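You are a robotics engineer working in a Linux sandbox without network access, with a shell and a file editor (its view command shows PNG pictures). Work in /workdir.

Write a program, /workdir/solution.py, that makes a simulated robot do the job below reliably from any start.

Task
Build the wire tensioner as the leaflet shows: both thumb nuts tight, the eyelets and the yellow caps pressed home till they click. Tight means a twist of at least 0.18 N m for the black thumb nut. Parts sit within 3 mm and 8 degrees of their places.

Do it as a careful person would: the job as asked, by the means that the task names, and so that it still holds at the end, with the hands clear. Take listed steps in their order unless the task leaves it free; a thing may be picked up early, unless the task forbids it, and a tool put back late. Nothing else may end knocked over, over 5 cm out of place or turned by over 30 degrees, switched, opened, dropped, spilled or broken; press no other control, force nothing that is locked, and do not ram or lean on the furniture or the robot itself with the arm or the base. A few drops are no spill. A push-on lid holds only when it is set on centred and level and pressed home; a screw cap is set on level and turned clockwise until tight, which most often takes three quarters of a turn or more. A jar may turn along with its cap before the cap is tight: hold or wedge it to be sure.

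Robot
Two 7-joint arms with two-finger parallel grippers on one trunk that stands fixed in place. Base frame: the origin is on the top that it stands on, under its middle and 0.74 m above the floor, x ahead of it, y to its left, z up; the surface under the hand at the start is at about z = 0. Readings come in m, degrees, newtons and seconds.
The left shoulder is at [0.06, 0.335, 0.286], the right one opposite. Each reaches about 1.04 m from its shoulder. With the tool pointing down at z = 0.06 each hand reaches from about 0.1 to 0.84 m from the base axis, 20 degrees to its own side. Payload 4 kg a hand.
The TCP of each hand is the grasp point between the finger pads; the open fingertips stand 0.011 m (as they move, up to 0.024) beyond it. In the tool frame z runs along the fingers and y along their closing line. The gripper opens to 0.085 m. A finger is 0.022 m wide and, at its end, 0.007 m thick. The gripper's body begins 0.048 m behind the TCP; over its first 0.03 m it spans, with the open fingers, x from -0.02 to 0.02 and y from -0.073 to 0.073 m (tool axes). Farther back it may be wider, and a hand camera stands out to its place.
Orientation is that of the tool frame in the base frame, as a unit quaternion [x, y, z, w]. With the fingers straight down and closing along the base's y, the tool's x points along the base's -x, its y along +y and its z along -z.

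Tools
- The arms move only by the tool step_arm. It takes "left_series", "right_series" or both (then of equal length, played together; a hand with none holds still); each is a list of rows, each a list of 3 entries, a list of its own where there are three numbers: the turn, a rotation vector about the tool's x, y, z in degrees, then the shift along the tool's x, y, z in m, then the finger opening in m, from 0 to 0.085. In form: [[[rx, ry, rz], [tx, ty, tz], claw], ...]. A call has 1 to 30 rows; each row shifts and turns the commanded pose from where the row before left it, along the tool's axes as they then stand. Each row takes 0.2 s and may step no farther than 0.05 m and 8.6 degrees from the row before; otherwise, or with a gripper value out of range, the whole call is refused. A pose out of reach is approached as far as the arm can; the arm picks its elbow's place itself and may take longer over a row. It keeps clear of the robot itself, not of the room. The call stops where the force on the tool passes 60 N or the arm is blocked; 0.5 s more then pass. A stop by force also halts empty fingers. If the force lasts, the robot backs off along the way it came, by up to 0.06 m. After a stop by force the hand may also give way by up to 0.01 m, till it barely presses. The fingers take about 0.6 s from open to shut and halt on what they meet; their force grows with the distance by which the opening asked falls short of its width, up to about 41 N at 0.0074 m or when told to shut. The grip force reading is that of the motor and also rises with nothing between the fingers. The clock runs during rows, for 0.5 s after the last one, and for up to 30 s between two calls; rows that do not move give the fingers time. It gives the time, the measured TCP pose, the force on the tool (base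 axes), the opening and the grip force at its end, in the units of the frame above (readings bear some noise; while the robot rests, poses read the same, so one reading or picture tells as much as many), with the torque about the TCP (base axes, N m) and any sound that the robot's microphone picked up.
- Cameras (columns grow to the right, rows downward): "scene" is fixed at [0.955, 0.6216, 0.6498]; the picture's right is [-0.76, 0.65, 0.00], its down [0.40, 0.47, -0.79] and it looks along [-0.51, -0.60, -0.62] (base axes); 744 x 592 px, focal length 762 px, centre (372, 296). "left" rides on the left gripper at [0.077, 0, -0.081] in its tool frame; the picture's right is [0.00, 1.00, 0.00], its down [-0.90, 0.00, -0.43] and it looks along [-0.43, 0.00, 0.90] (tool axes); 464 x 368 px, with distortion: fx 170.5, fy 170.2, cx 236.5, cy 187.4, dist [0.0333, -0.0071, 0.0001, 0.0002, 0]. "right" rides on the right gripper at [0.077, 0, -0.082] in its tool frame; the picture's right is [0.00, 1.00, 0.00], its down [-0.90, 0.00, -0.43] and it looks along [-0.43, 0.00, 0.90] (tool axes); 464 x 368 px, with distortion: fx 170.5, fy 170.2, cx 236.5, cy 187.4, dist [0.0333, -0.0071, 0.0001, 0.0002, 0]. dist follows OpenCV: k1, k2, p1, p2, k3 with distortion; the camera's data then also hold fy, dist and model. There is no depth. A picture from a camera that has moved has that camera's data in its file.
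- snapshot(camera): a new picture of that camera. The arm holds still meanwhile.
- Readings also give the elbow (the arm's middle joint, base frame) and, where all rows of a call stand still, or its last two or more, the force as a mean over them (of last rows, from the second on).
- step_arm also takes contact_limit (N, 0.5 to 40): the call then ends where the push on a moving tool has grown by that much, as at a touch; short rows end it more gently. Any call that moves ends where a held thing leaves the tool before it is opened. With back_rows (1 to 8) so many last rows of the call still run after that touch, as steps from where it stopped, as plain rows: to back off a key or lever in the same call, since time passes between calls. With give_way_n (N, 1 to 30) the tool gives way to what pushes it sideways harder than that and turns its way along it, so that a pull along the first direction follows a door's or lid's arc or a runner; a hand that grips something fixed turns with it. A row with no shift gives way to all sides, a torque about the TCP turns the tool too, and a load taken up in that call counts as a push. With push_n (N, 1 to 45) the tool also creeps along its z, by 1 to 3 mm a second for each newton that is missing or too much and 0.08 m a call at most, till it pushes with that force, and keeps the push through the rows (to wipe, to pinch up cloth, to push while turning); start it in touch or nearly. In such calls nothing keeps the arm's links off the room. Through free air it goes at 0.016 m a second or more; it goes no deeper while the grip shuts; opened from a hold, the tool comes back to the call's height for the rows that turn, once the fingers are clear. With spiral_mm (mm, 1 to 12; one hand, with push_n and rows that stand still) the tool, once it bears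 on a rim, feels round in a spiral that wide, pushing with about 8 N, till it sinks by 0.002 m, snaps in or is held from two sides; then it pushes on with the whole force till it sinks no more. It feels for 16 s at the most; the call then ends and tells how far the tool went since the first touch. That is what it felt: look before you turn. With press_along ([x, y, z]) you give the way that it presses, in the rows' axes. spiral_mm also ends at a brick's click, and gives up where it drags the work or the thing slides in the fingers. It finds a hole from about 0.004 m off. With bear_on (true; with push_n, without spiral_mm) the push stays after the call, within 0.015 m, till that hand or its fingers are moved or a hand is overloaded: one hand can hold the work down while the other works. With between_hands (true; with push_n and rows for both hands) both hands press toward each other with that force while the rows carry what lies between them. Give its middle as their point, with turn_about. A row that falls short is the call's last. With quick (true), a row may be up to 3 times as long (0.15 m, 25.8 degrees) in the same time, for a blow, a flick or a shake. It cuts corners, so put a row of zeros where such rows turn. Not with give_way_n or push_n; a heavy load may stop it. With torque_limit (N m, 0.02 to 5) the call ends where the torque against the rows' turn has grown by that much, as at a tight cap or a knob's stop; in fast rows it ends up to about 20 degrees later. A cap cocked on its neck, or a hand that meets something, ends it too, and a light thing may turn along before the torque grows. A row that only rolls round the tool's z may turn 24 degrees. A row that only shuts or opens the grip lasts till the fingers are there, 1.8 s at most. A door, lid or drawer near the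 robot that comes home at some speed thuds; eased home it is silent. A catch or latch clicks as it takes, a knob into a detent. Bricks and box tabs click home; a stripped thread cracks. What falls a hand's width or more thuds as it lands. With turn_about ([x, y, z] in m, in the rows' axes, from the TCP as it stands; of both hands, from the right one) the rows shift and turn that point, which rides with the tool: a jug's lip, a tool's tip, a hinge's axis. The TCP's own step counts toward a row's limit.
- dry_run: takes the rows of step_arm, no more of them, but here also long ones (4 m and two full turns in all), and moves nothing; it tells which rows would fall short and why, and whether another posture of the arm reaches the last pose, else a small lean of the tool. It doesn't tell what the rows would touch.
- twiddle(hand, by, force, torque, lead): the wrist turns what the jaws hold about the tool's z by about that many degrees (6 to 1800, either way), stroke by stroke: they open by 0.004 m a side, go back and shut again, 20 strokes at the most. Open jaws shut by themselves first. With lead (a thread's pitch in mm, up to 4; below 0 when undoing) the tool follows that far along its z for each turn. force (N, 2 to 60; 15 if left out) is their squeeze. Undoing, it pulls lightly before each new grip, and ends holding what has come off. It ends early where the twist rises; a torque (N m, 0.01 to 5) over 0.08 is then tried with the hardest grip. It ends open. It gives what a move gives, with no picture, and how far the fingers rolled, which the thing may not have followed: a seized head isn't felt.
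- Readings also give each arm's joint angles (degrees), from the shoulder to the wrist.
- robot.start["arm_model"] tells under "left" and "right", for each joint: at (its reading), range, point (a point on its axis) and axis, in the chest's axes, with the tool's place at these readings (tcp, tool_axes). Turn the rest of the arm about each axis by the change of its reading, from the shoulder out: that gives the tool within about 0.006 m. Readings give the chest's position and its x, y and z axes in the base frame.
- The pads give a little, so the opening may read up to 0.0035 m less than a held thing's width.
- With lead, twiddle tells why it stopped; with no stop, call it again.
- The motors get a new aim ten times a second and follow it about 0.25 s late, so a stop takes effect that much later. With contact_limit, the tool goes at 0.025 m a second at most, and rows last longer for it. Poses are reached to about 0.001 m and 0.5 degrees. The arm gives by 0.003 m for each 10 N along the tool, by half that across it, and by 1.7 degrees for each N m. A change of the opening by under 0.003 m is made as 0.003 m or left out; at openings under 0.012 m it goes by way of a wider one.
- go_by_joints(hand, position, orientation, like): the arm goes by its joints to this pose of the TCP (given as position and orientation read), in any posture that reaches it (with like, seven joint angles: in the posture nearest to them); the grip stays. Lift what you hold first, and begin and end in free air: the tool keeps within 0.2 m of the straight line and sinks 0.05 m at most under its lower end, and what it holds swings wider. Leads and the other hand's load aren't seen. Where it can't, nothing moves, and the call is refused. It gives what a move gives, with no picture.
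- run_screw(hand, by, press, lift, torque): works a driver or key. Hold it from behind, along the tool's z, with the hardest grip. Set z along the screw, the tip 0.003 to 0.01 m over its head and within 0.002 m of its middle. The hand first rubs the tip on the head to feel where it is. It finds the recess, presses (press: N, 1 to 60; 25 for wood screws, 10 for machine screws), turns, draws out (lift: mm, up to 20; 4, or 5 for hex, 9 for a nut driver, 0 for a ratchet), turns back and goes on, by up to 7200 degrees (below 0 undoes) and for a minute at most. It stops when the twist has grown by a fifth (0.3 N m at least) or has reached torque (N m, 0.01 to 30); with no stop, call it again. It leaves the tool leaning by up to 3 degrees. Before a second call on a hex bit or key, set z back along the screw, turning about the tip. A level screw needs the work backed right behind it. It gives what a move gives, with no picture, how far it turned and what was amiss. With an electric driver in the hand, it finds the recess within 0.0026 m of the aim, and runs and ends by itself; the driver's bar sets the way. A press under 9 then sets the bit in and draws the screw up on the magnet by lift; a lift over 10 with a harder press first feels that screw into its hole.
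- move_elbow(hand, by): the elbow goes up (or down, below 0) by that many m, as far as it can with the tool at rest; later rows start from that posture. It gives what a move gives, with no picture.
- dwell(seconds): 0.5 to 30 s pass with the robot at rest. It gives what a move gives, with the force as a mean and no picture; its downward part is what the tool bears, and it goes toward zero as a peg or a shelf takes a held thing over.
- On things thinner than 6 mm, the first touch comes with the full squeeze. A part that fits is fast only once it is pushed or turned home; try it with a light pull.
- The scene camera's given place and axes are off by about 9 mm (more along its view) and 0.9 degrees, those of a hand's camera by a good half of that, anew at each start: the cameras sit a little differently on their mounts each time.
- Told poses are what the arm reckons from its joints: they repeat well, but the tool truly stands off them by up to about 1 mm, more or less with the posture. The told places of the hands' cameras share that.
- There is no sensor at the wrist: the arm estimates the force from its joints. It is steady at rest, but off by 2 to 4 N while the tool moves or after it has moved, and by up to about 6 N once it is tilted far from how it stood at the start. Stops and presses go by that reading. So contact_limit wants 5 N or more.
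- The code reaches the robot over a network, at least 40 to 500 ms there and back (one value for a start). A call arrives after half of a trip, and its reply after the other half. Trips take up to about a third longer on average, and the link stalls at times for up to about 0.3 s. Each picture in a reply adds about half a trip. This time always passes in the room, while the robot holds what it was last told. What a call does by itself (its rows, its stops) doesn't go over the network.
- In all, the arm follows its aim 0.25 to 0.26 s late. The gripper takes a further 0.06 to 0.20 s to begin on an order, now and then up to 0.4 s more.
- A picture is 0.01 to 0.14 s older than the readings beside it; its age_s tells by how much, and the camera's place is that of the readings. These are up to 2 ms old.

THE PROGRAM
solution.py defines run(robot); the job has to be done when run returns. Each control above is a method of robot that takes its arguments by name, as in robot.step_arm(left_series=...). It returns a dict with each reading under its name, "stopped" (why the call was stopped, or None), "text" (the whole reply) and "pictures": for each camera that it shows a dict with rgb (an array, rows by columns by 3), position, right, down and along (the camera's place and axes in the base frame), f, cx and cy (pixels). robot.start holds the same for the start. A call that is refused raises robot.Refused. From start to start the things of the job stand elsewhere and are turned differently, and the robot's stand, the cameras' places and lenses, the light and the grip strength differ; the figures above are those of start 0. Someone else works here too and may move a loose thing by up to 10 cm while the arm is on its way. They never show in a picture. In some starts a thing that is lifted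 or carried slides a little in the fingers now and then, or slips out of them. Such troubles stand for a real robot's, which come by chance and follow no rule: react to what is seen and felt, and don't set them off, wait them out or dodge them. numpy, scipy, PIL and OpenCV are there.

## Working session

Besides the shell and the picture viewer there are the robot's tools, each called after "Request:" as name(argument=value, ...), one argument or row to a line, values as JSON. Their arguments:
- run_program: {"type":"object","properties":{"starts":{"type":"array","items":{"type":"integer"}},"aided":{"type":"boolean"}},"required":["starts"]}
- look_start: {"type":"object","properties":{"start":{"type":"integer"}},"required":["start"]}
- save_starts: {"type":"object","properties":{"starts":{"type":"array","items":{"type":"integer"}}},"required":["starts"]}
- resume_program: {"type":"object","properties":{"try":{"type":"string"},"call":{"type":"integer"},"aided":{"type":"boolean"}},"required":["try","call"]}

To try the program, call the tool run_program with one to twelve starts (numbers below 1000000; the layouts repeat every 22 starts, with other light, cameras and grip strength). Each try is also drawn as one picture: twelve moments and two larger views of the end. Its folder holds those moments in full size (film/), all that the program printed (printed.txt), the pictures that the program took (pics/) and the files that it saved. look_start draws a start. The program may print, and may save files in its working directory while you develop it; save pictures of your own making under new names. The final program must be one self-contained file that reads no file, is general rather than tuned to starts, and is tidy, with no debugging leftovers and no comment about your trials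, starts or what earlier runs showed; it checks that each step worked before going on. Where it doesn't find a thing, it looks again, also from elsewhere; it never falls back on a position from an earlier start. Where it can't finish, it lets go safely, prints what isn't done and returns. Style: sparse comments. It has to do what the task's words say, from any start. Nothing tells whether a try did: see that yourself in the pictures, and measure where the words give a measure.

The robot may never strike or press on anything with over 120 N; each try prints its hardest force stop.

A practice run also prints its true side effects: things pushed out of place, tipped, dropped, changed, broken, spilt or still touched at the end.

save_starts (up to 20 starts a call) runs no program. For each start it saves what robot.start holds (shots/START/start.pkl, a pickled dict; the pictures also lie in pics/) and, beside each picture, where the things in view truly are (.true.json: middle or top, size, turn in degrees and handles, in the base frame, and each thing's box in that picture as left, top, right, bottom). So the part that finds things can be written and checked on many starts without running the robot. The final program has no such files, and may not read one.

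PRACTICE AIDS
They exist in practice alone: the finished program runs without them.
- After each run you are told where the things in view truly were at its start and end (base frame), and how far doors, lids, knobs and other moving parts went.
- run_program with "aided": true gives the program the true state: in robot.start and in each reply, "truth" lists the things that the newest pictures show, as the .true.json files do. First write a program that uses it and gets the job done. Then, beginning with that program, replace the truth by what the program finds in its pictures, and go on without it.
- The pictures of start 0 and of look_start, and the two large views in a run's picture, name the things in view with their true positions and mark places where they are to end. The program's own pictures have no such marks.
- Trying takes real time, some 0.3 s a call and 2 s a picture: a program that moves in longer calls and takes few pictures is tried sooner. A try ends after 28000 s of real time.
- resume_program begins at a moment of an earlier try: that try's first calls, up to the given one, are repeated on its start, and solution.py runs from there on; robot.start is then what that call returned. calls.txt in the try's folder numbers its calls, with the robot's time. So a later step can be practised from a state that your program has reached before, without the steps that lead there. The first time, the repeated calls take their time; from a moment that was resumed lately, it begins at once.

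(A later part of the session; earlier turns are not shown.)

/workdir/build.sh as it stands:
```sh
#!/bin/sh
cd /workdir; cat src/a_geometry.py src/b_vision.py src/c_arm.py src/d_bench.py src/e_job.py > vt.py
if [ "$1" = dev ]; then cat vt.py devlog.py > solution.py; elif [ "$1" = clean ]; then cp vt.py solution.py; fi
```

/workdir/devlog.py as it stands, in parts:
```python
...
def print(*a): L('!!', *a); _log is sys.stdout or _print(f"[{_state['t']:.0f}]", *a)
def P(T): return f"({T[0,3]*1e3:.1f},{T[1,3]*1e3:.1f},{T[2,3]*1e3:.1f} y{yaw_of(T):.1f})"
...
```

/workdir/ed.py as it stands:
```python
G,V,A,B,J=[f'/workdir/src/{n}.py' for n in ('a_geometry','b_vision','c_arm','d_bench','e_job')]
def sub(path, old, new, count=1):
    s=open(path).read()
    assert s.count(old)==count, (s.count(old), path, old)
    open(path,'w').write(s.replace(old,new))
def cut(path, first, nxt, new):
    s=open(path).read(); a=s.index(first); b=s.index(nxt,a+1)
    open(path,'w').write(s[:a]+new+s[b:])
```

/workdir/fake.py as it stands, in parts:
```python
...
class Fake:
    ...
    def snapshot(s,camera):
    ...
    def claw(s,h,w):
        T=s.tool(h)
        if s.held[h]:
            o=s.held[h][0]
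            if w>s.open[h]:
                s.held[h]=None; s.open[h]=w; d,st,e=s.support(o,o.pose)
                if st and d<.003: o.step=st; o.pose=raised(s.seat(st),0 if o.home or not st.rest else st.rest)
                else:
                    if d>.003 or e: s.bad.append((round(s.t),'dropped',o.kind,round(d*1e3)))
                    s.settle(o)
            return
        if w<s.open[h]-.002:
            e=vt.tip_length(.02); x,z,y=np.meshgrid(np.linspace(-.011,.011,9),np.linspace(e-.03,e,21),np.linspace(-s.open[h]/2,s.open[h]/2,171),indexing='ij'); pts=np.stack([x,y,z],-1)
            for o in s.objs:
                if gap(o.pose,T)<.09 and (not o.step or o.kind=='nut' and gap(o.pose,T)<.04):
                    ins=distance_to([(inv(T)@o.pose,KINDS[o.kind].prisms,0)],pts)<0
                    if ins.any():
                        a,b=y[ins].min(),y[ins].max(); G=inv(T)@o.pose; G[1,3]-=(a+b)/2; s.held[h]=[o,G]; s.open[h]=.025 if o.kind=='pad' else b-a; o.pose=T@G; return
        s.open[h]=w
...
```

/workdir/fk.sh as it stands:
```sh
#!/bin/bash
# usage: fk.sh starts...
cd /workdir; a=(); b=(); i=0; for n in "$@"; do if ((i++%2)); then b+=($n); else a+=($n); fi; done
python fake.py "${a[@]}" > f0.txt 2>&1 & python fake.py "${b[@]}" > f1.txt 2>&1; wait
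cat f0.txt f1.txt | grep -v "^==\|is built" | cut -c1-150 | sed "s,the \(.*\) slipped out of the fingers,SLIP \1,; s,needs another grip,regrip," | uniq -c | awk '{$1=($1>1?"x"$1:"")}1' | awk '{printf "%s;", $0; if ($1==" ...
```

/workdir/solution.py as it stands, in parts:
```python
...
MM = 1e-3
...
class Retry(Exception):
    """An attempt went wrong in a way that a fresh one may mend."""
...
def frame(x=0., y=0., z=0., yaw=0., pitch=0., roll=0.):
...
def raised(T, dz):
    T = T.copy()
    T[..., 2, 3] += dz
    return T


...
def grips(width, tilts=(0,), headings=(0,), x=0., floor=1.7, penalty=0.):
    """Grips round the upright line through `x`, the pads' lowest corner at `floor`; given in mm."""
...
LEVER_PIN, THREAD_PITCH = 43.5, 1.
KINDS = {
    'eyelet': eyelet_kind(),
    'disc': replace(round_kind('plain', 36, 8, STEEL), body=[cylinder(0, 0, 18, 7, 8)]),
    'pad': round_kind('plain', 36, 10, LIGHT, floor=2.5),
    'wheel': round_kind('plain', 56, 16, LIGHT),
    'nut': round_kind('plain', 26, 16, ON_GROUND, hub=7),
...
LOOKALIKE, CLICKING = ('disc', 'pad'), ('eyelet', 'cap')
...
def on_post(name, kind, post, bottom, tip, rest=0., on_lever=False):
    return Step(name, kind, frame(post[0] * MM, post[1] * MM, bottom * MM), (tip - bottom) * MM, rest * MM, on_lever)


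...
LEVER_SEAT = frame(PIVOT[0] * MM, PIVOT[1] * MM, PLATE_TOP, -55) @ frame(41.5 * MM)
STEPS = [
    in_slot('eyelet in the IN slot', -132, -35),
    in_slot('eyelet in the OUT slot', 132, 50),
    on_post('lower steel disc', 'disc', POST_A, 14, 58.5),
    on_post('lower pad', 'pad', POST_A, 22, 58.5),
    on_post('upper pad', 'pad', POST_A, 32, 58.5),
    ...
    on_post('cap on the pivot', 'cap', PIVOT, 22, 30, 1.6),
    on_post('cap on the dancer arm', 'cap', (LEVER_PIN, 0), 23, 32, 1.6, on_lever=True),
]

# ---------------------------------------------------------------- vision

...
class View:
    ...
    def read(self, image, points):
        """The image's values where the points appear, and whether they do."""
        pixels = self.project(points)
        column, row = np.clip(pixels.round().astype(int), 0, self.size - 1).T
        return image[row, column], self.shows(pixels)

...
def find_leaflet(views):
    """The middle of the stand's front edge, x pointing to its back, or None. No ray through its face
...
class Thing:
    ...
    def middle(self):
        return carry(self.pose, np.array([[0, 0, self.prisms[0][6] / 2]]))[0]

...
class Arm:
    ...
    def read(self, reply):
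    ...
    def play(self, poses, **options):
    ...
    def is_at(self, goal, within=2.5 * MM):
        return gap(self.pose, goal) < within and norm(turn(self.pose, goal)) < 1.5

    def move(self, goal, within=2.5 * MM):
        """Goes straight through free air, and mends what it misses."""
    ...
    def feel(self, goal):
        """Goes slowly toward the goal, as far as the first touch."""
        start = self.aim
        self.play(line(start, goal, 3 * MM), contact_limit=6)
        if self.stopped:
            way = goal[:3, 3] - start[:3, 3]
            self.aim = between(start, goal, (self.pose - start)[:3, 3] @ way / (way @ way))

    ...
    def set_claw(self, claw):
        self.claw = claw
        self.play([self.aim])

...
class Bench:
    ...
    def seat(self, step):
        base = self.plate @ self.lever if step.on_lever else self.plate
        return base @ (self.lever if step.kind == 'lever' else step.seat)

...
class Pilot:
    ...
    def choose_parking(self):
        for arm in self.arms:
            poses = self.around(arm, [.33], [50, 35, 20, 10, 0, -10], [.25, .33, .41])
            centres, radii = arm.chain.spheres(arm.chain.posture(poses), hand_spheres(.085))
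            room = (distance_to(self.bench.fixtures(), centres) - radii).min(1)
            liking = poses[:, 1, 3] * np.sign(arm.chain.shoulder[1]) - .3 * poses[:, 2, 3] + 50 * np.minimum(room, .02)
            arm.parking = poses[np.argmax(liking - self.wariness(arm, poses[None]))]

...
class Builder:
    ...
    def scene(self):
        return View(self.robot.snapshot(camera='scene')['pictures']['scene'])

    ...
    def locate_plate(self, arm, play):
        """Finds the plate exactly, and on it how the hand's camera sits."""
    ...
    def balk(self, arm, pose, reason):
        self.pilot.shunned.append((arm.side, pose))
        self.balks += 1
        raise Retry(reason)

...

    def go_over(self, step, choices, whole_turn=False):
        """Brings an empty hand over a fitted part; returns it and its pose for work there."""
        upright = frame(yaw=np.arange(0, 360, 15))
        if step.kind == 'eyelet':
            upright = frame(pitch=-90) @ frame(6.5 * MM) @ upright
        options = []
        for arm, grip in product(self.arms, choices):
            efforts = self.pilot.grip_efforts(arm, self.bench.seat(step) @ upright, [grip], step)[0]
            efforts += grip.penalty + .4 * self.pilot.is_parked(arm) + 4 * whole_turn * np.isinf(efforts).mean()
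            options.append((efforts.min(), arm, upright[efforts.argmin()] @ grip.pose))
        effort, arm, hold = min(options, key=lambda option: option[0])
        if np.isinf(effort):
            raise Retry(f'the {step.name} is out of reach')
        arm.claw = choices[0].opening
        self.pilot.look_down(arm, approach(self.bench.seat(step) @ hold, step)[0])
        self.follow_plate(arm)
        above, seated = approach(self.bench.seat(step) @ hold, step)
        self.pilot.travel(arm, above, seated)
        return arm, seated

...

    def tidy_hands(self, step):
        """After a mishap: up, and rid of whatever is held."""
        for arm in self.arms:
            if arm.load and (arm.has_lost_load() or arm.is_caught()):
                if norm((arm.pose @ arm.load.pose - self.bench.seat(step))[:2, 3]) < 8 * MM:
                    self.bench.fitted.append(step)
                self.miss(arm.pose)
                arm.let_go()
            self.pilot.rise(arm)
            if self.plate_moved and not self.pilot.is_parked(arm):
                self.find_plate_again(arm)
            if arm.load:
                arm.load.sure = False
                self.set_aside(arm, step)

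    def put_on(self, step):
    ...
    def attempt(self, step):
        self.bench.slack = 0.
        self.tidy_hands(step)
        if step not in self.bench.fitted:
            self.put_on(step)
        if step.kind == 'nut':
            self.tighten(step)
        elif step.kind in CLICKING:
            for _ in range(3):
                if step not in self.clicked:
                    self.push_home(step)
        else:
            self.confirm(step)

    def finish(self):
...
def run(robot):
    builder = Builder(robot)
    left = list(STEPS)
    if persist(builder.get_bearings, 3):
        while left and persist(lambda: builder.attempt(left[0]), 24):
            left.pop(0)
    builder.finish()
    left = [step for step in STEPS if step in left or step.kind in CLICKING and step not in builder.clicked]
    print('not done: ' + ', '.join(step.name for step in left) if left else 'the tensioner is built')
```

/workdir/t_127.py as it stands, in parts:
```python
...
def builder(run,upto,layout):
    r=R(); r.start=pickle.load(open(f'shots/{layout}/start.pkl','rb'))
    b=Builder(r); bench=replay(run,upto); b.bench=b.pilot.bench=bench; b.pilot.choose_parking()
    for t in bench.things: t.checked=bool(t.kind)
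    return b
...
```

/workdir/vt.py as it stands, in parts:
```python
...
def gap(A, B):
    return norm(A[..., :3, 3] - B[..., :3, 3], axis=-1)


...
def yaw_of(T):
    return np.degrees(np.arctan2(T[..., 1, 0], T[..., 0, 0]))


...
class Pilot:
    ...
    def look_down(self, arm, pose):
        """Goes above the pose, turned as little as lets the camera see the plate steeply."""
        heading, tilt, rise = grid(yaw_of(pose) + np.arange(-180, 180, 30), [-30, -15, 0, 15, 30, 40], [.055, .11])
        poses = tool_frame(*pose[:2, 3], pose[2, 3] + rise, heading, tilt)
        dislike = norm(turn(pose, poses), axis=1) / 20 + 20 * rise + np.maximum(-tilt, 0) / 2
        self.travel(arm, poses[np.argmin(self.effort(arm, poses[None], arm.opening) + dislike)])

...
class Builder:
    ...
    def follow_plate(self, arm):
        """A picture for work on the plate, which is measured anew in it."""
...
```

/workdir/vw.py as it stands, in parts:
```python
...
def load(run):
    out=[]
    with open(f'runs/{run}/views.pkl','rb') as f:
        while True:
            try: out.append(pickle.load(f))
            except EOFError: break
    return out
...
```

```bash
cd /workdir; cat > t_tip.py <<'EOF'
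import numpy as np
# plate x y yaw, lever x y yaw, pulley on lever x y, cap x y, eyelet IN x y, eyelet OUT x y
R={246:(296,0,-90,306,-85,-146,271,-110,271,-110,261,132,346,-132),247:(295,-100,-90,305,-184,-147,269,-208,269,-208,259,32,345,-231),
248:(299,-22,-101,292,-107,-159,251,-122,251,-122,None,None,322,-162),249:(444,216,-45,511,164,-102,502,122,502,121,327,285,573,158),
250:(245,150,-90,255,65,-146,220,40,220,40,210,282,295,18),251:(245,98,-90,255,14,-148,218,-9,218,-9,210,230,295,-34),
252:(550,-55,0,634,-45,-58,657,-82,657,-82,418,-90,682,-5),253:(450,55,180,364,45,124,340,80,340,81,582,90,318,5),
254:(233,58,175,147,55,119,126,92,125,93,368,81,97,21),255:(295,-50,-90,306,-136,-146,269,-161,270,-160,260,82,345,-182),
256:(450,-54,0,534,-44,-58,557,-80,557,-81,318,-88,582,-4),259:(536,-167,-142,474,-227,162,433,-214,433,-214,619,-59,462,-287)}
for n,r in R.items():
    yaw=np.radians(r[2])
    if r[10]: yaw=np.arctan2(r[13]-r[11],r[12]-r[10])-np.arctan2(85,264)
    c,s=np.cos(yaw),np.sin(yaw); loc=lambda x,y: np.array([c*(x-r[0])+s*(y-r[1]),-s*(x-r[0])+c*(y-r[1])])
    u=np.array([np.cos(np.radians(-55)),np.sin(np.radians(-55))]); v=np.array([-u[1],u[0]]); tip=np.array([62,45])+85*u
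    d=(loc(r[6],r[7])+loc(r[8],r[9]))/2-tip
    print(n,'lever yaw',round((r[5]-np.degrees(yaw)+180)%360-180,1),'tip along/across',round(d@u,1),round(d@v,1),'off',round(np.hypot(*d),1))
EOF
python t_tip.py; for r in runs/064_*; do echo == $r; grep -h "STEP\|lever (\|let go" $r/log.txt | sed -n '/STEP dancer/,$p' | cut -c1-170; done
```

```text
246 lever yaw -56.0 tip along/across -0.1 -0.8 off 0.8
247 lever yaw -57.3 tip along/across -0.1 -3.4 off 3.4
248 lever yaw -58.0 tip along/across 0.8 -4.8 off 4.8
249 lever yaw -56.8 tip along/across -0.9 -2.8 off 3.0
250 lever yaw -56.0 tip along/across -0.1 -0.8 off 0.8
251 lever yaw -58.0 tip along/across -0.2 -4.4 off 4.4
252 lever yaw -58.0 tip along/across -0.2 -4.4 off 4.4
253 lever yaw -56.0 tip along/across 0.3 -1.1 off 1.2
254 lever yaw -55.6 tip along/across -0.6 -0.2 off 0.6
255 lever yaw -56.0 tip along/across 0.6 -0.7 off 0.9
256 lever yaw -57.8 tip along/across -0.9 -3.9 off 4.0
259 lever yaw -55.6 tip along/across 0.5 -1.0 off 1.1
== runs/064_start237
[321 817s] STEP dancer arm real 1112
[321 817s]   pick right lever (758.1,-226.1,0.0 y59.9) (749,-242,26 h-120 t0) direct e3.1 s0.70 w0.78
[336 837s]     let go, part at (474.3,-229.3,12.2 y162.8)
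[340 841s]     plate (534.8,-168.4,0.0 y-142.1) [] uncovered  lever (0.4,0.4,0.0 y-0.1)
[340 841s] STEP pulley on the plate real 1137
[350 854s]     plate (535.5,-168.3,0.0 y-142.1) [] uncovered 0 lever (0.2,1.1,0.0 y1.0)
[355 860s]     let go, part at (486.3,-153.2,14.1 y23.0)
[359 864s]     plate (535.4,-168.9,0.0 y-142.2) [] uncovered  lever (0.2,0.7,0.0 y0.2)
[359 864s] STEP pulley on the dancer arm real 1161
[371 882s]     let go, part at (449.9,0.0,0.2 y135.1)
[387 905s]     plate (533.6,-168.2,0.0 y-142.3) [] uncovered 0 lever (-0.1,0.2,0.0 y-0.1)
[392 911s]     let go, part at (431.0,-216.9,23.3 y-32.3)
[396 915s]     plate (534.7,-167.9,0.0 y-142.3) [] uncovered  lever (0.5,0.4,0.0 y0.6)
[396 915s] STEP cap over the plate pulley real 1206
[406 928s]     plate (534.2,-167.7,0.0 y-142.3) [] uncovered 0 lever (0.6,0.8,0.0 y0.8)
[426 946s]     let go, part at (485.1,-151.6,25.7 y-52.4)
[430 950s]     plate (533.4,-166.9,0.0 y-142.7) [] uncovered  lever (0.3,1.0,0.0 y0.9)
[444 965s] STEP cap on the pivot real 1302
[456 986s]     let go, part at (450.4,0.2,0.1 y-134.7)
[471 1010s]     plate (534.2,-167.9,0.0 y-142.5) [] uncovered 0 lever (0.5,0.9,0.0 y0.9)
[481 1020s]     let go, part at (513.2,-240.2,22.4 y7.7)
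[483 1022s] STEP cap on the dancer arm real 1363
[495 1042s]     let go, part at (449.6,-0.7,-0.1 y135.1)
[510 1064s]     plate (533.2,-167.4,0.0 y-142.7) [] uncovered 0 lever (-0.3,0.1,0.0 y1.1)
[525 1078s]     let go, part at (431.4,-213.7,35.3 y-61.3)
== runs/064_start33
[350 848s] STEP dancer arm real 1127
[350 848s]   pick right lever (157.7,169.9,0.0 y-150.2) (173,179,26 h30 t0) direct e2.8 s0.61 w0.77
[367 876s]     let go, part at (365.4,46.1,11.9 y124.8)
[371 879s]     plate (451.0,55.4,0.0 y179.9) [] uncovered  lever (0.4,-0.4,0.0 y-0.2)
[371 879s] STEP pulley on the plate real 1157
[382 893s]     plate (450.9,54.9,0.0 y179.8) [] uncovered 0 lever (0.4,-0.4,0.0 y-0.2)
[385 898s]     let go, part at (420.9,97.7,13.7 y44.5)
[389 901s]     plate (450.9,54.9,0.0 y179.9) [] uncovered  lever (0.0,0.9,0.0 y0.8)
[389 901s] STEP pulley on the dancer arm real 1180
[400 914s]     plate (450.5,55.2,0.0 y179.9) [] uncovered 0 lever (-0.7,-2.1,0.0 y1.4)
[405 920s]     let go, part at (341.6,79.8,22.8 y111.3)
[409 923s]     plate (450.4,55.6,0.0 y179.8) [] uncovered  lever (-0.5,-0.7,0.0 y-0.2)
[409 923s] STEP cap over the plate pulley real 1202
[419 934s]     plate (451.5,55.0,0.0 y179.8) [] uncovered 0 lever (-0.5,-0.7,0.0 y-0.2)
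[435 949s]     let go, part at (421.2,98.4,26.2 y44.7)
[437 951s] STEP cap on the pivot real 1248
[448 962s]     plate (450.9,55.5,0.0 y179.7) [] uncovered 0 lever (-0.1,0.0,0.0 y0.0)
[458 972s]     let go, part at (389.6,11.6,22.3 y44.4)
[460 974s] STEP cap on the dancer arm real 1283
[472 992s]     plate (451.4,55.3,0.0 y-179.9) [] uncovered 0 lever (-0.1,-0.8,0.0 y-0.7)
[485 1005s]     let go, part at (341.9,80.2,35.5 y-40.5)
== runs/064_start6
[332 803s] STEP dancer arm real 1151
[332 803s]   pick left lever (206.6,-289.7,0.0 y-155.9) (209,-289,28 h24 t-15) aside e4.5 s0.72 w0.72
[344 825s]     let go, part at (476.2,150.0,0.0 y135.2)
[348 828s]   pick left lever (475.3,150.3,0.0 y135.1) (488,138,26 h-45 t0) direct e2.3 s0.70 w0.95
[366 850s]     let go, part at (292.3,-109.4,11.7 y-156.3)
[370 852s]     plate (299.1,-22.5,0.0 y-101.3) [] uncovered  lever (-0.0,0.1,0.0 y0.2)
[370 852s] STEP pulley on the plate real 1202
[380 864s]     plate (299.0,-21.8,0.0 y-101.4) [] uncovered 0 lever (-0.4,0.2,0.0 y0.3)
[385 870s]     let go, part at (252.2,-43.2,13.5 y-56.5)
[389 873s]     plate (298.6,-21.6,0.0 y-101.4) [] uncovered  lever (-0.4,0.2,0.0 y0.3)
[389 873s] STEP pulley on the dancer arm real 1226
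[400 885s]     plate (298.8,-20.4,0.0 y-101.3) [] uncovered 0 lever (-0.9,1.4,0.0 y-1.1)
[405 891s]     let go, part at (254.0,-124.8,22.8 y-142.5)
[409 894s]     plate (298.9,-20.8,0.0 y-101.3) [] uncovered  lever (-0.0,0.2,0.0 y-0.2)
[409 894s] STEP cap over the plate pulley real 1251
[419 907s]     plate (299.0,-21.6,0.0 y-101.5) [] uncovered 0 lever (-0.4,-0.3,0.0 y-0.2)
[427 914s]     let go, part at (252.5,-43.7,26.3 y-56.5)
[429 916s] STEP cap on the pivot real 1278
[440 928s]     plate (298.1,-22.2,0.0 y-101.4) [] uncovered 0 lever (-0.4,-0.6,0.0 y-0.6)
[462 951s]     let go, part at (331.5,-93.2,20.3 y-56.3)
[466 953s]     plate (298.7,-22.1,0.0 y-101.3) [] uncovered  lever (0.4,-0.7,0.0 y0.2)
[479 966s] STEP cap on the dancer arm real 1374
[489 979s]     plate (298.9,-20.5,0.0 y-101.4) [] uncovered 0 lever (0.5,0.1,0.0 y0.1)
[504 992s]     let go, part at (251.2,-122.9,33.5 y-66.3)
[508 994s]     plate (298.7,-20.3,0.0 y-101.4) [] uncovered  lever (0.1,-1.5,0.0 y-2.1)
== runs/064_start9
[352 956s] STEP dancer arm real 1291
[352 956s]   pick right lever (105.9,100.5,0.0 y-104.6) (110,118,26 h75 t0) direct e3.3 s0.80 w0.89
[365 979s]     let go, part at (255.8,13.2,12.1 y-144.7)
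[369 983s]     plate (244.5,99.2,0.0 y-89.7) [] uncovered  lever (0.6,0.3,0.0 y-0.2)
[369 983s] STEP pulley on the plate real 1320
[380 1004s]     let go, part at (450.0,-0.3,-0.2 y-59.5)
[394 1024s]     plate (245.0,99.7,0.0 y-89.8) [] uncovered 0 lever (0.4,1.0,0.0 y0.4)
[399 1032s]     let go, part at (202.8,70.4,14.0 y75.5)
[403 1036s]     plate (245.0,99.7,0.0 y-89.8) [] uncovered  lever (0.4,0.8,0.0 y-0.2)
[403 1036s] STEP pulley on the dancer arm real 1368
[414 1055s]     let go, part at (449.5,-0.3,0.0 y45.4)
[428 1072s]     plate (244.6,100.2,0.0 y-89.8) [] uncovered 0 lever (0.2,0.6,0.0 y-0.2)
[433 1079s]     let go, part at (220.5,-10.7,23.0 y50.4)
[437 1083s]     plate (244.4,99.9,0.0 y-89.8) [] uncovered  lever (0.1,0.5,0.0 y0.0)
[437 1083s] STEP cap over the plate pulley real 1406
[447 1098s]     plate (245.2,99.6,0.0 y-89.8) [] uncovered 0 lever (0.3,1.1,0.0 y0.6)
[459 1112s]     let go, part at (203.7,70.9,26.1 y75.0)
[461 1115s] STEP cap on the pivot real 1445
[473 1141s]     plate (246.3,99.2,0.0 y-90.6) [] uncovered 0 lever (0.2,-0.2,0.0 y-0.3)
[486 1157s]     let go, part at (291.1,36.8,20.7 y-45.5)
[488 1159s] STEP cap on the dancer arm real 1500
[499 1175s]     plate (247.2,100.1,0.0 y-90.6) [] uncovered 0 lever (-0.1,0.6,0.0 y0.5)
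[515 1194s]     let go, part at (220.9,-10.6,34.8 y-69.9)
[519 1198s]     plate (247.1,100.2,0.0 y-90.7) [] uncovered  lever (-0.0,0.0,0.0 y-0.2)
```

View /workdir/m1.png

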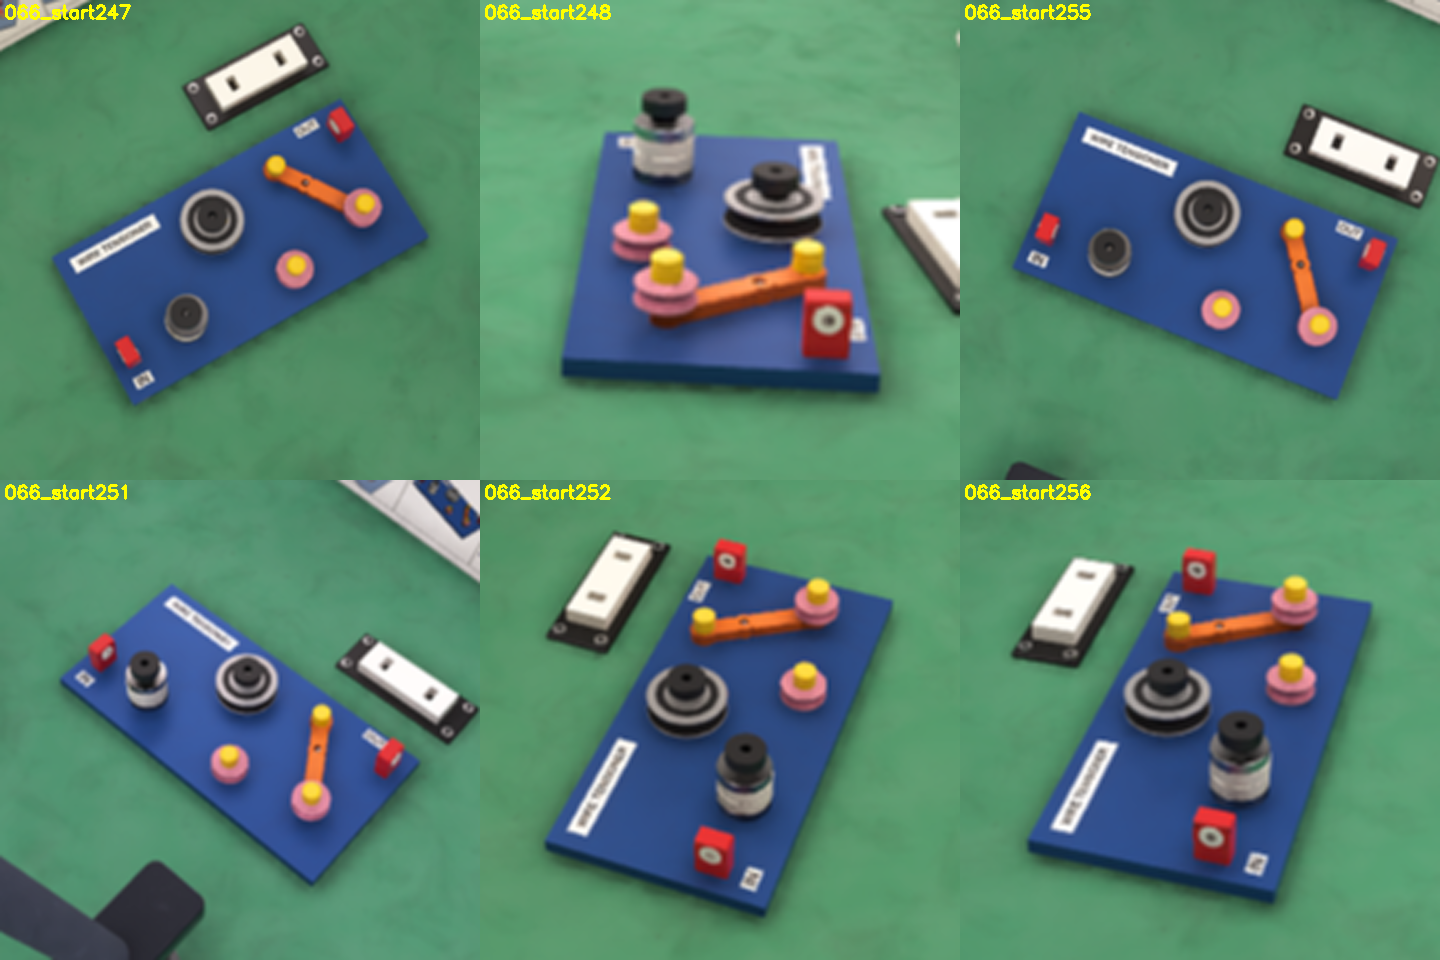

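View /workdir/m.png

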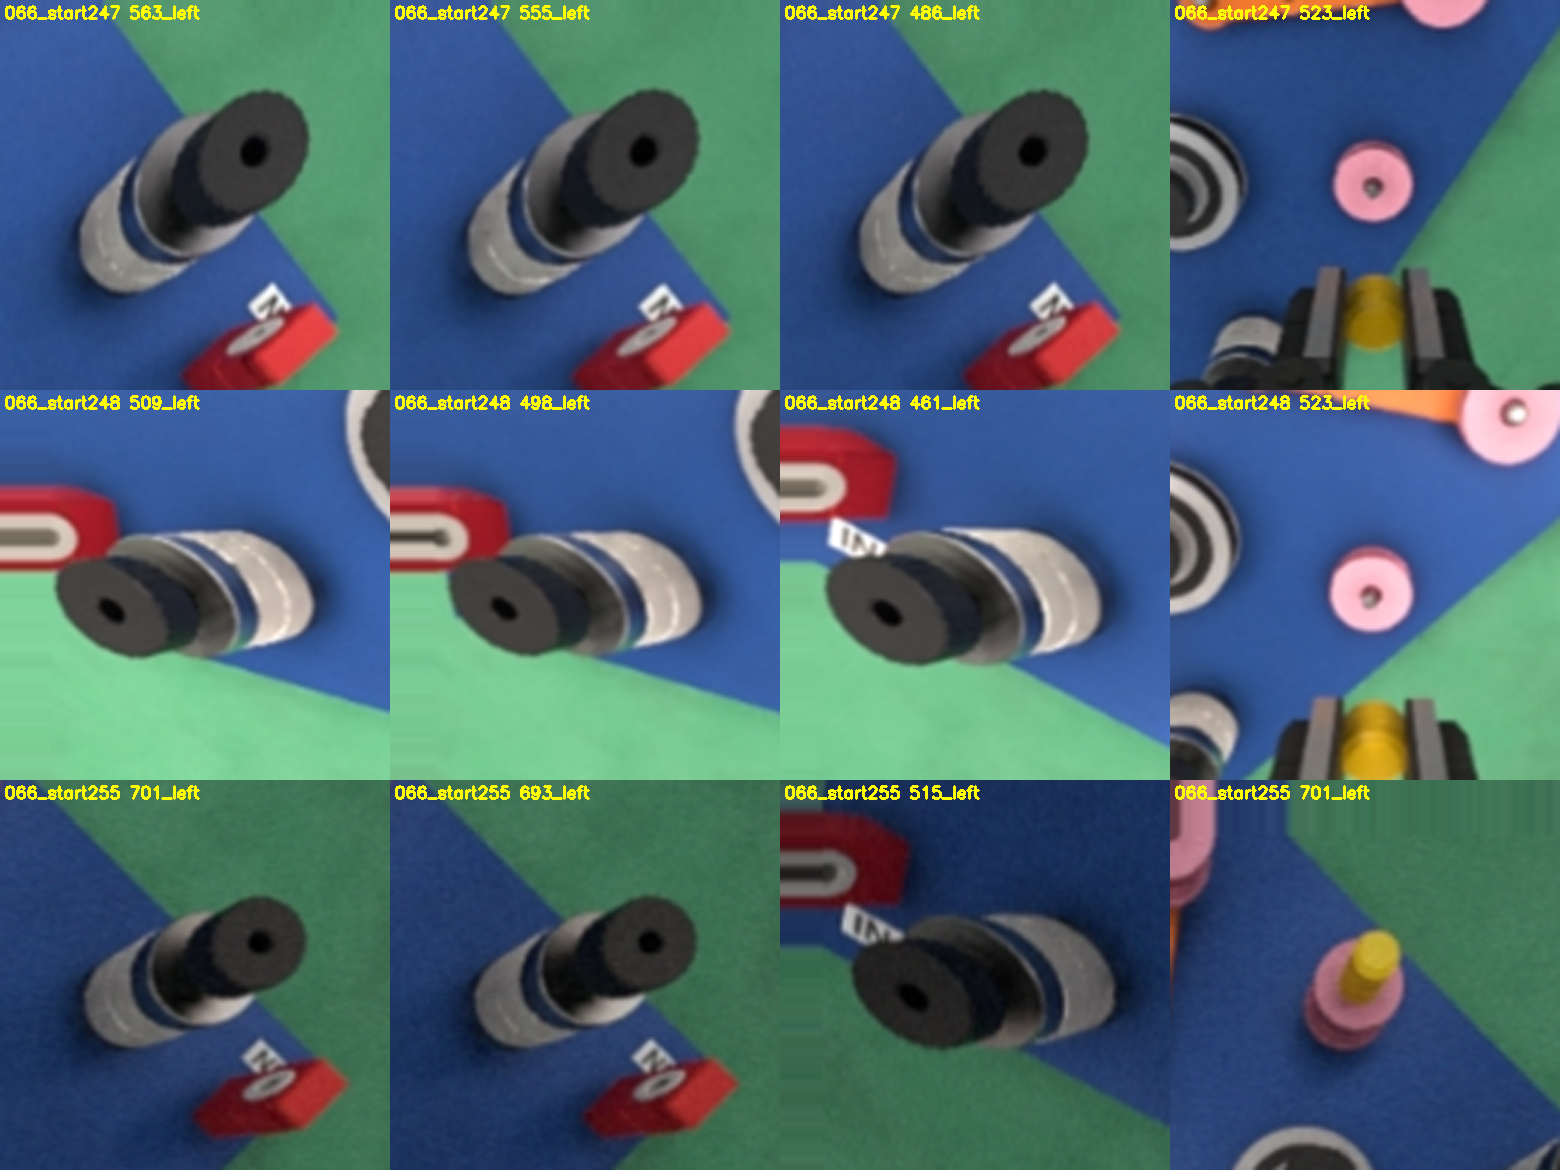

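Request:
save_starts(
  starts=[252,251],
)

```text
shots/252: start.pkl, pics/000_scene.true.json, pics/000_right.true.json, pics/000_left.true.json
shots/251: start.pkl, pics/000_scene.true.json, pics/000_right.true.json, pics/000_left.true.json
```

```bash
cd /workdir; tail -8 runs/066_start252/calls.txt; tail -3 runs/066_start251/calls.txt; ls shots/252 shots/252/pics; head -c 900 shots/252/pics/*scene.true.json; echo; grep -n "def fit" -A48 src/b_vision.py
```

```text
609 1170.0 s step_arm
610 1171.0 s step_arm
611 1172.0 s step_arm
612 1173.1 s step_arm
613 1174.1 s step_arm
614 1175.3 s step_arm
615 1175.6 s dry_run
616 1180.2 s step_arm
699 1289.3 s step_arm
700 1289.6 s dry_run
701 1294.9 s step_arm
shots/252:
pics
start.pkl

shots/252/pics:
000_left.json
000_left.png
000_left.true.json
000_right.json
000_right.png
000_right.true.json
000_scene.json
000_scene.png
000_scene.true.json
{"time_s": 0.0, "things": [{"name": "tensioner plate", "centre": [0.55, -0.055, 0.029], "size": [0.3, 0.15, 0.058], "yaw": 0.0, "tilt": 0, "foot_top_z": [0.0, 0.059], "box": [284, 244, 480, 448]}, {"name": "steel pressure disc", "centre": [0.453, -0.268, 0.004], "size": [0.036, 0.036, 0.008], "yaw": -35.0, "tilt": 0, "foot_top_z": [0.0, 0.008], "box": [524, 431, 558, 461]}, {"name": "white wiper pad", "centre": [0.538, -0.223, 0.005], "size": [0.036, 0.036, 0.01], "yaw": -40.0, "tilt": 0, "foot_top_z": [0.0, 0.01], "box": [503, 364, 534, 392]}, {"name": "white wiper pad", "centre": [0.447, 0.09, 0.005], "size": [0.036, 0.036, 0.01], "yaw": 156.0, "tilt": 0, "foot_top_z": [0.0, 0.01], "box": [233, 349, 264, 377]}, {"name": "steel pressure disc", "centre": [0.338, 0.147, 0.004], "size": [0.036, 0.036, 0.008], "yaw": -37.0, "tilt": 0, "foot_top_z": [0.0, 0.008], "box": [144, 404, 177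, 433]}
116:def fit(views, outline, pose, reaches, free=(0, 1, 5), play=0., any_tone=False):
117-    """Slides and turns `pose` in its own plane till the outline lies on the pictures' edges; with `play`, up to 1, the
118-    camera gives on its mount. Returns the pose, the share of the outline that was found there, and that mount."""
119-    free = list(free) + (list(range(6, 12)) if play else [])
120-    views, mount, state = [copy(view) for view in views], views[0].mount, np.zeros(12)
121-    stiffness = np.repeat([30, 3, 150 / (play or 1), 80 / (play or 1)], 3)[free] ** 2
122-
123-    def misfit(values):
124-        placed = pose @ nudge(values[:6])
125-        if play:
126-            for view in views:
127-                view.remount(mount + values[6:])
128-        return np.concatenate([((view.project(carry(placed, points)) - found) * across).sum(1)
129-                               for view, (points, found, across, _) in zip(views, edges)])
130-
131-    for reach in reaches:
132-        edges = [view.edges(outline, pose @ nudge(state[:6]), reach, any_tone) for view in views]
133-        weight = np.concatenate([edge[3] for edge in edges])
134-        errors = misfit(state)
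135-        slopes = np.array([(misfit(state + 1e-5 * np.eye(12)[k]) - errors) / 1e-5 for k in free])
136-        change = np.zeros(len(free))
137-        for _ in range(6):
138-            pull = slopes * weight / (1 + ((errors + change @ slopes) / max(.3, reach / 3 - .3)) ** 2)
139-            change = -np.linalg.solve(pull @ slopes.T + np.diag(stiffness), pull @ errors + stiffness * state[free])
140-        state[free] += change
141-        errors = misfit(state)
142-    support = ((weight > 0) & (abs(errors) < .7)).sum() / max(len(weight), len(outline) / 2)
143-    return (pose @ nudge(state[:6]), support) + ((views[0].mount,) if play else ())
144-
145-
146-def best_match(views, tests, layers, turns):
147-    """Tries a flat pose everywhere on the table. `tests` gives two masks of a view; a layer is (height, points,
148-    evidence), where `evidence` turns the numbers of views that pass each test at a place into a score."""
149-    cell, pad = 8 * MM, 48
150-    xs, ys = np.arange(-.4, 1.4, cell), np.arange(-.9, .9, cell)
151-    x, y = grid(xs, ys)
152-    counts = {height: np.zeros((2, len(x)), np.float32) for height, _, _ in layers}
153-    for view in views:
154-        masks = np.dstack(tests(view))
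155-        for height in counts:
156-            values, seen = view.read(masks, np.c_[x, y, np.full(len(x), height)])
157-            counts[height] += values.T * seen
158-    maps = [np.pad(evidence(*counts[height]).astype(np.float32).reshape(len(ys), -1), pad)
159-            for height, _, evidence in layers]
160-    best_score, best_pose = -np.inf, None
161-    for yaw in turns:
162-        score = 0
163-        for layer, (_, points, _) in zip(maps, layers):
164-            for i, j in (points @ frame(yaw=yaw)[:2, :2].T / cell).round().astype(int) + pad:
```

```bash
cd /workdir; python - <<'EOF'
from ed import *
sub(G,"""    on_post('cap on the dancer arm', 'cap', (LEVER_PIN, 0), 23, 32, 1.6, on_lever=True),
]
""","""    on_post('cap on the dancer arm', 'cap', (LEVER_PIN, 0), 23, 32, 1.6, on_lever=True),
]
LEVER_TIP = replace(STEPS[-1], name='tip of the dancer arm', seat=LEVER_SEAT @ STEPS[-1].seat, on_lever=False)
""")
sub(J,'''    def go_over(self, step, choices, whole_turn=False):
        """Brings an empty hand over a fitted part; returns it and its pose for work there."""
        upright = frame(yaw=np.arange(0, 360, 15))
''','''    def go_over(self, step, choices, yaws=range(0, 360, 15), whole_turn=False):
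        """Brings an empty hand over a fitted part; returns it and its pose for work there."""
        upright = frame(yaw=np.array(yaws))
''')
sub(J,'''    def tidy_hands(self, step):''','''    def centre_lever(self):
        """The dancer arm has play on its pins: fingers that shut across it bring its tip to the middle."""
        choices = grips(22, (0, -20, 20, 35), floor=3)
        arm, seated = self.go_over(LEVER_TIP, choices, yaws=(-20, 0, 20, 160, 180, 200))
        for _ in range(2):
            if not arm.is_at(seated):
                arm.feel(seated)
        if not arm.is_at(seated):
            self.balk(arm, seated, f'something is in the way of the fingers at the {LEVER_TIP.name}')
        arm.move(seated, within=.4 * MM)
        arm.set_claw(0)
        is_centred = arm.is_at(seated, 1.5 * MM) and abs(arm.opening - KINDS['cap'].width * MM) < 3.5 * MM
        arm.set_claw(choices[0].opening)
        arm.move(raised(arm.pose, .06))
        if not is_centred:
            raise Retry(f'the {LEVER_TIP.name} is not in its place')

    def tidy_hands(self, step):''')
sub(J,'''        self.tidy_hands(step)
        if step not in self.bench.fitted:
            self.put_on(step)
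''','''        self.tidy_hands(step)
        if step is LEVER_TIP:
            return self.centre_lever()
        if step not in self.bench.fitted:
            self.put_on(step)
''')
sub(J,"""    left = list(STEPS)
""","""    left = STEPS + [LEVER_TIP]
""")
sub(J,"""    left = [step for step in STEPS if step in left or step.kind in CLICKING and step not in builder.clicked]
""","""    left = [step for step in STEPS if step.kind in CLICKING and step not in builder.clicked + left] + left
""")
EOF
cat > mkh.py <<'EOF'
"""mkh.py START x y yaw BODYFILE: dev build + resume harness with the finished plate"""
import sys,pickle,subprocess
subprocess.run(['./build.sh','dev'])
n,x,y,yaw,body=sys.argv[1:]
m=pickle.load(open(f'shots/{n}/start.pkl','rb'))['arm_model']
open('solution.py','a').write(f'''

def run(robot):
    start = dict(robot.start); start['arm_model'] = {m!r}
    start['pictures'] = {{c: robot.snapshot(camera=c)['pictures'][c] for c in ('left', 'right', 'scene')}}
    robot.start = start
    b = Builder(robot); bench = b.bench
    bench.leaflet = find_leaflet([b.scene()]); b.pilot.choose_parking()
    bench.plate = frame({x}, {y}, 0, {yaw}); bench.fitted = list(STEPS); b.clicked = list(STEPS)
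    def tell(tag):
        t = robot.snapshot(camera='scene').get('truth') or []
        for a in b.arms: t = t + (robot.snapshot(camera=a.side).get('truth') or [])
        t = {{(x['name'], tuple(x['centre'])): x for x in t}}.values()
        print(tag, [(x['name'][-6:], x['centre'], x['yaw']) for x in t if 'dancer' in x['name'] or 'plate' in x['name'] or 'cap' in x['name'] and x['centre'][2] > .038 or 'pulley' in x['name'] and x['centre'][2] > .025])
    tell('start')
    for arm in b.arms: b.locate_plate(arm, play=1.)
'''+open(body).read())
EOF
cat > body1.txt <<'EOF'
    b.attempt(LEVER_TIP); tell('centred')
    print('lever seen', P(inv(LEVER_SEAT) @ bench.lever))
    arm, seated = b.go_over(LEVER_TIP, grips(22, floor=3), yaws=(0, 180))
    print('lever seen', P(inv(LEVER_SEAT) @ bench.lever))
    arm.move(seated, within=.4 * MM); arm.set_claw(0)
    tip = bench.seat(LEVER_TIP); across = tip[:3, 1]
    for d in (1, 2, 3, 4, 5, 6, 7, 0, -1, -2, -3, -4, -5, -6, -7, 0):
        arm.play([frame(*across * d * MM) @ seated] * 3)
        print(d, 'at', round((arm.pose - seated)[:3, 3] @ across * 1e3, 1), 'F', round(arm.force @ across, 1))
        if abs(d) in (4, 7) or d == 0: tell(d)
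    arm.set_claw(.035); arm.move(raised(arm.pose, .06)); tell('end')
    b.finish()
EOF
python mkh.py 252 .55 -.055 0 body1.txt; python -c "import ast;ast.parse(open('/workdir/solution.py').read())"
```

```text
(no output)
```

Request:
resume_program(
  try="066_start252",
  call=616,
  aided=true,
)

```text
start 252: the program ran to its end; ended at 1291 s after 98 calls; force stops 0; side effects: none; picture: runs/068_start252/film.png
truly, at the start (base frame, m): tensioner plate middle [0.55, -0.055, 0.029], turned 0.0 degrees; steel pressure disc middle [0.453, -0.268, 0.004], turned -35.0 degrees; white wiper pad middle [0.538, -0.223, 0.005], turned -40.0 degrees; white wiper pad middle [0.447, 0.09, 0.005], turned 156.0 degrees; steel pressure disc middle [0.338, 0.147, 0.004], turned -37.0 degrees; tension wheel middle [0.323, 0.006, 0.008], turned -129.0 degrees; orange dancer arm middle [0.74, -0.232, 0.016], turned -9.0 degrees; pink guide pulley middle [0.574, 0.163, 0.006], turned 2.0 degrees; pink guide pulley middle [0.912, -0.01, 0.006], turned -47.0 degrees; black thumb nut middle [0.644, 0.168, 0.008], turned 9.0 degrees; black thumb nut middle [0.22, 0.022, 0.008], turned 91.0 degrees; yellow retaining cap middle [0.827, 0.118, 0.007], turned 156.0 degrees; yellow retaining cap middle [0.64, -0.199, 0.007], turned -163.0 degrees; yellow retaining cap middle [0.744, 0.106, 0.007], turned -80.0 degrees; red wire eyelet middle [0.551, 0.083, 0.007], turned -111.0 degrees; red wire eyelet middle [0.748, -0.107, 0.007], turned 83.0 degrees
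truly, at the end (base frame, m): tensioner plate middle [0.55, -0.055, 0.029], turned 0.0 degrees; steel pressure disc middle [0.474, -0.09, 0.046], turned -19.0 degrees; white wiper pad middle [0.475, -0.09, 0.037], turned -29.0 degrees; white wiper pad middle [0.475, -0.09, 0.027], turned 143.0 degrees; steel pressure disc middle [0.474, -0.09, 0.018], turned -67.0 degrees; tension wheel middle [0.538, -0.025, 0.022], turned -144.0 degrees; orange dancer arm middle [0.636, -0.044, 0.028], turned -55.0 degrees; pink guide pulley middle [0.58, -0.097, 0.02], turned -29.0 degrees; pink guide pulley middle [0.661, -0.079, 0.029], turned 137.0 degrees; black thumb nut middle [0.475, -0.09, 0.058], turned -56.0 degrees; black thumb nut middle [0.538, -0.025, 0.039], turned 59.0 degrees; yellow retaining cap middle [0.661, -0.079, 0.042], turned 180.0 degrees; yellow retaining cap middle [0.58, -0.097, 0.033], turned -148.0 degrees; yellow retaining cap middle [0.612, -0.01, 0.029], turned 24.0 degrees; red wire eyelet middle [0.682, -0.005, 0.023], turned 180.0 degrees; red wire eyelet middle [0.418, -0.09, 0.023], turned 0.0 degrees
[0] start [(' plate', [0.55, -0.055, 0.029], 0.0), ('er arm', [0.634, -0.045, 0.028], -58.0), ('pulley', [0.657, -0.082, 0.029], 134.0), ('ng cap', [0.657, -0.082, 0.042], 176.0)]
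[1243] centred [(' plate', [0.55, -0.055, 0.029], 0.0), ('er arm', [0.635, -0.044, 0.028], -55.0), ('pulley', [0.66, -0.079, 0.029], 137.0), ('ng cap', [0.66, -0.08, 0.042], 179.0)]
[1243] lever seen (-0.7,-1.4,0.0 y-3.0)
[1248] lever seen (-2.0,-0.3,0.0 y-0.2)
[1254] 1 at 0.5 F -0.3
[1255] 2 at 2.1 F -0.4
[1256] 3 at 2.8 F -0.9
[1258] 4 at 3.4 F -2.2
[1258] 4 [(' plate', [0.55, -0.055, 0.029], 0.0), ('er arm', [0.637, -0.043, 0.028], -52.0), ('pulley', [0.664, -0.077, 0.029], 140.0), ('ng cap', [0.664, -0.077, 0.042], 179.0)]
[1260] 5 at 3.6 F -3.0
[1262] 6 at 4.0 F -4.8
[1263] 7 at 4.5 F -7.3
[1263] 7 [(' plate', [0.55, -0.055, 0.029], 0.0), ('er arm', [0.637, -0.043, 0.028], -51.0), ('pulley', [0.665, -0.077, 0.029], 141.0), ('ng cap', [0.665, -0.077, 0.042], 179.0)]
[1266] 0 at -0.1 F -0.5
[1266] 0 [(' plate', [0.55, -0.055, 0.029], 0.0), ('er arm', [0.636, -0.044, 0.028], -54.0), ('pulley', [0.661, -0.079, 0.029], 138.0), ('ng cap', [0.661, -0.079, 0.042], 179.0)]
[1268] -1 at -0.2 F -0.2
[1270] -2 at -1.8 F -0.1
[1271] -3 at -2.5 F 0.6
[1272] -4 at -3.6 F 0.0
[1272] -4 [(' plate', [0.55, -0.055, 0.029], 0.0), ('er arm', [0.634, -0.045, 0.028], -56.0), ('pulley', [0.659, -0.081, 0.029], 136.0), ('ng cap', [0.658, -0.081, 0.042], 179.0)]
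[1275] -5 at -4.3 F 0.1
[1277] -6 at -5.2 F -0.1
[1278] -7 at -5.7 F 2.0
[1278] -7 [(' plate', [0.55, -0.055, 0.029], 0.0), ('er arm', [0.634, -0.045, 0.028], -58.0), ('pulley', [0.657, -0.082, 0.029], 134.0), ('ng cap', [0.657, -0.082, 0.042], 180.0)]
[1281] 0 at -0.2 F -1.1
[1281] 0 [(' plate', [0.55, -0.055, 0.029], 0.0), ('er arm', [0.636, -0.044, 0.028], -55.0), ('pulley', [0.661, -0.079, 0.029], 137.0), ('ng cap', [0.661, -0.079, 0.042], 180.0)]
[1284] end [(' plate', [0.55, -0.055, 0.029], 0.0), ('er arm', [0.636, -0.044, 0.028], -55.0), ('pulley', [0.661, -0.079, 0.029], 137.0), ('ng cap', [0.661, -0.079, 0.042], 180.0)]
```

```bash
cd /workdir; python - <<'EOF'
from ed import *
cut(J,"    def centre_lever(self):","    def tidy_hands(self, step):",'''    def centre_lever(self):
        """The dancer arm has play on its pins: fingers that shut across it bring its tip to the middle."""
        bench, choices = self.bench, grips(22, (0, -20, 20, 35), floor=3)
        arm, seated = self.go_over(LEVER_TIP, choices, yaws=(-20, 0, 20, 160, 180, 200))
        above = arm.aim
        for _ in range(2):
            if not arm.is_at(seated):
                arm.feel(seated)
        if not arm.is_at(seated):
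            self.balk(arm, seated, f'something is in the way of the fingers at the {LEVER_TIP.name}')
        arm.move(seated, within=.4 * MM)
        arm.set_claw(0)
        held = abs(arm.opening - KINDS['cap'].width * MM) < 3.5 * MM
        arm.set_claw(choices[0].opening)
        arm.move(above)
        bench.lever = LEVER_SEAT
        self.pilot.look_down(arm, above)
        self.follow_plate(arm)
        if not held or abs(yaw_of(inv(LEVER_SEAT) @ bench.lever)) > 1.8:
            raise Retry(f'the {LEVER_TIP.name} is not in its place')

''')
sub('/workdir/fake.py',"o.kind=='nut' and gap(o.pose,T)<.04","o.kind in('nut','cap') and gap(o.pose,T)<.04")
EOF
./build.sh clean; time ./fk.sh 0 1 2 3 4 5 6 7 8 9 10 11 12 13 14 15 16 17 18 19 20 21
```

```text
 RESULT 0 ok t 984 calls 441 pics 81 cpu 34 [];
x3 * go_by_joints; RESULT 2 ok t 928 calls 414 pics 72 cpu 44 [];
 RESULT 4 ok t 992 calls 457 pics 81 cpu 35 [];
x3 * go_by_joints; RESULT 6 ok t 996 calls 441 pics 79 cpu 32 [];
x2 * go_by_joints; RESULT 8 ok t 1131 calls 529 pics 93 cpu 42 [];
x6 * go_by_joints; RESULT 10 ok t 977 calls 420 pics 75 cpu 65 [];
 RESULT 12 ok t 1046 calls 474 pics 85 cpu 42 [];
 the lever regrip; RESULT 14 ok t 997 calls 453 pics 79 cpu 39 [];
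x3 * go_by_joints; RESULT 16 ok t 1036 calls 472 pics 83 cpu 49 [];
x13 found no disc that can be taken and fitted; RESULT 18 ok t 1679 calls 839 pics 220 cpu 145 [(494, 'right', 'fix', -5), (236, 'dropped', 'eyelet', 5), (492, 'right', 'thing', -7)];
 RESULT 20 ok t 977 calls 443 pics 81 cpu 32 [];
 the eyelet regrip; RESULT 1 ok t 1079 calls 491 pics 94 cpu 40 [];
x3 * go_by_joints; RESULT 3 ok t 997 calls 448 pics 78 cpu 36 [];
x2 * go_by_joints; RESULT 5 ok t 991 calls 444 pics 81 cpu 35 [];
x3 * go_by_joints; the lever regrip; RESULT 7 ok t 1037 calls 470 pics 86 cpu 36 [];
x3 * go_by_joints; RESULT 9 ok t 1051 calls 479 pics 86 cpu 38 [];
x3 * go_by_joints; RESULT 11 ok t 963 calls 432 pics 77 cpu 37 [];
 RESULT 13 ok t 996 calls 462 pics 81 cpu 36 [];
x3 * go_by_joints; no clear way for the left arm; RESULT 15 ok t 1175 calls 569 pics 99 cpu 95 [];
 RESULT 17 ok t 1063 calls 496 pics 87 cpu 37 [];
x5 * go_by_joints; RESULT 19 ok t 1066 calls 483 pics 84 cpu 85 [];
 RESULT 21 ok t 1048 calls 484 pics 87 cpu 43 [];
real	9m19.778s
user	17m7.745s
sys	0m38.035s
```

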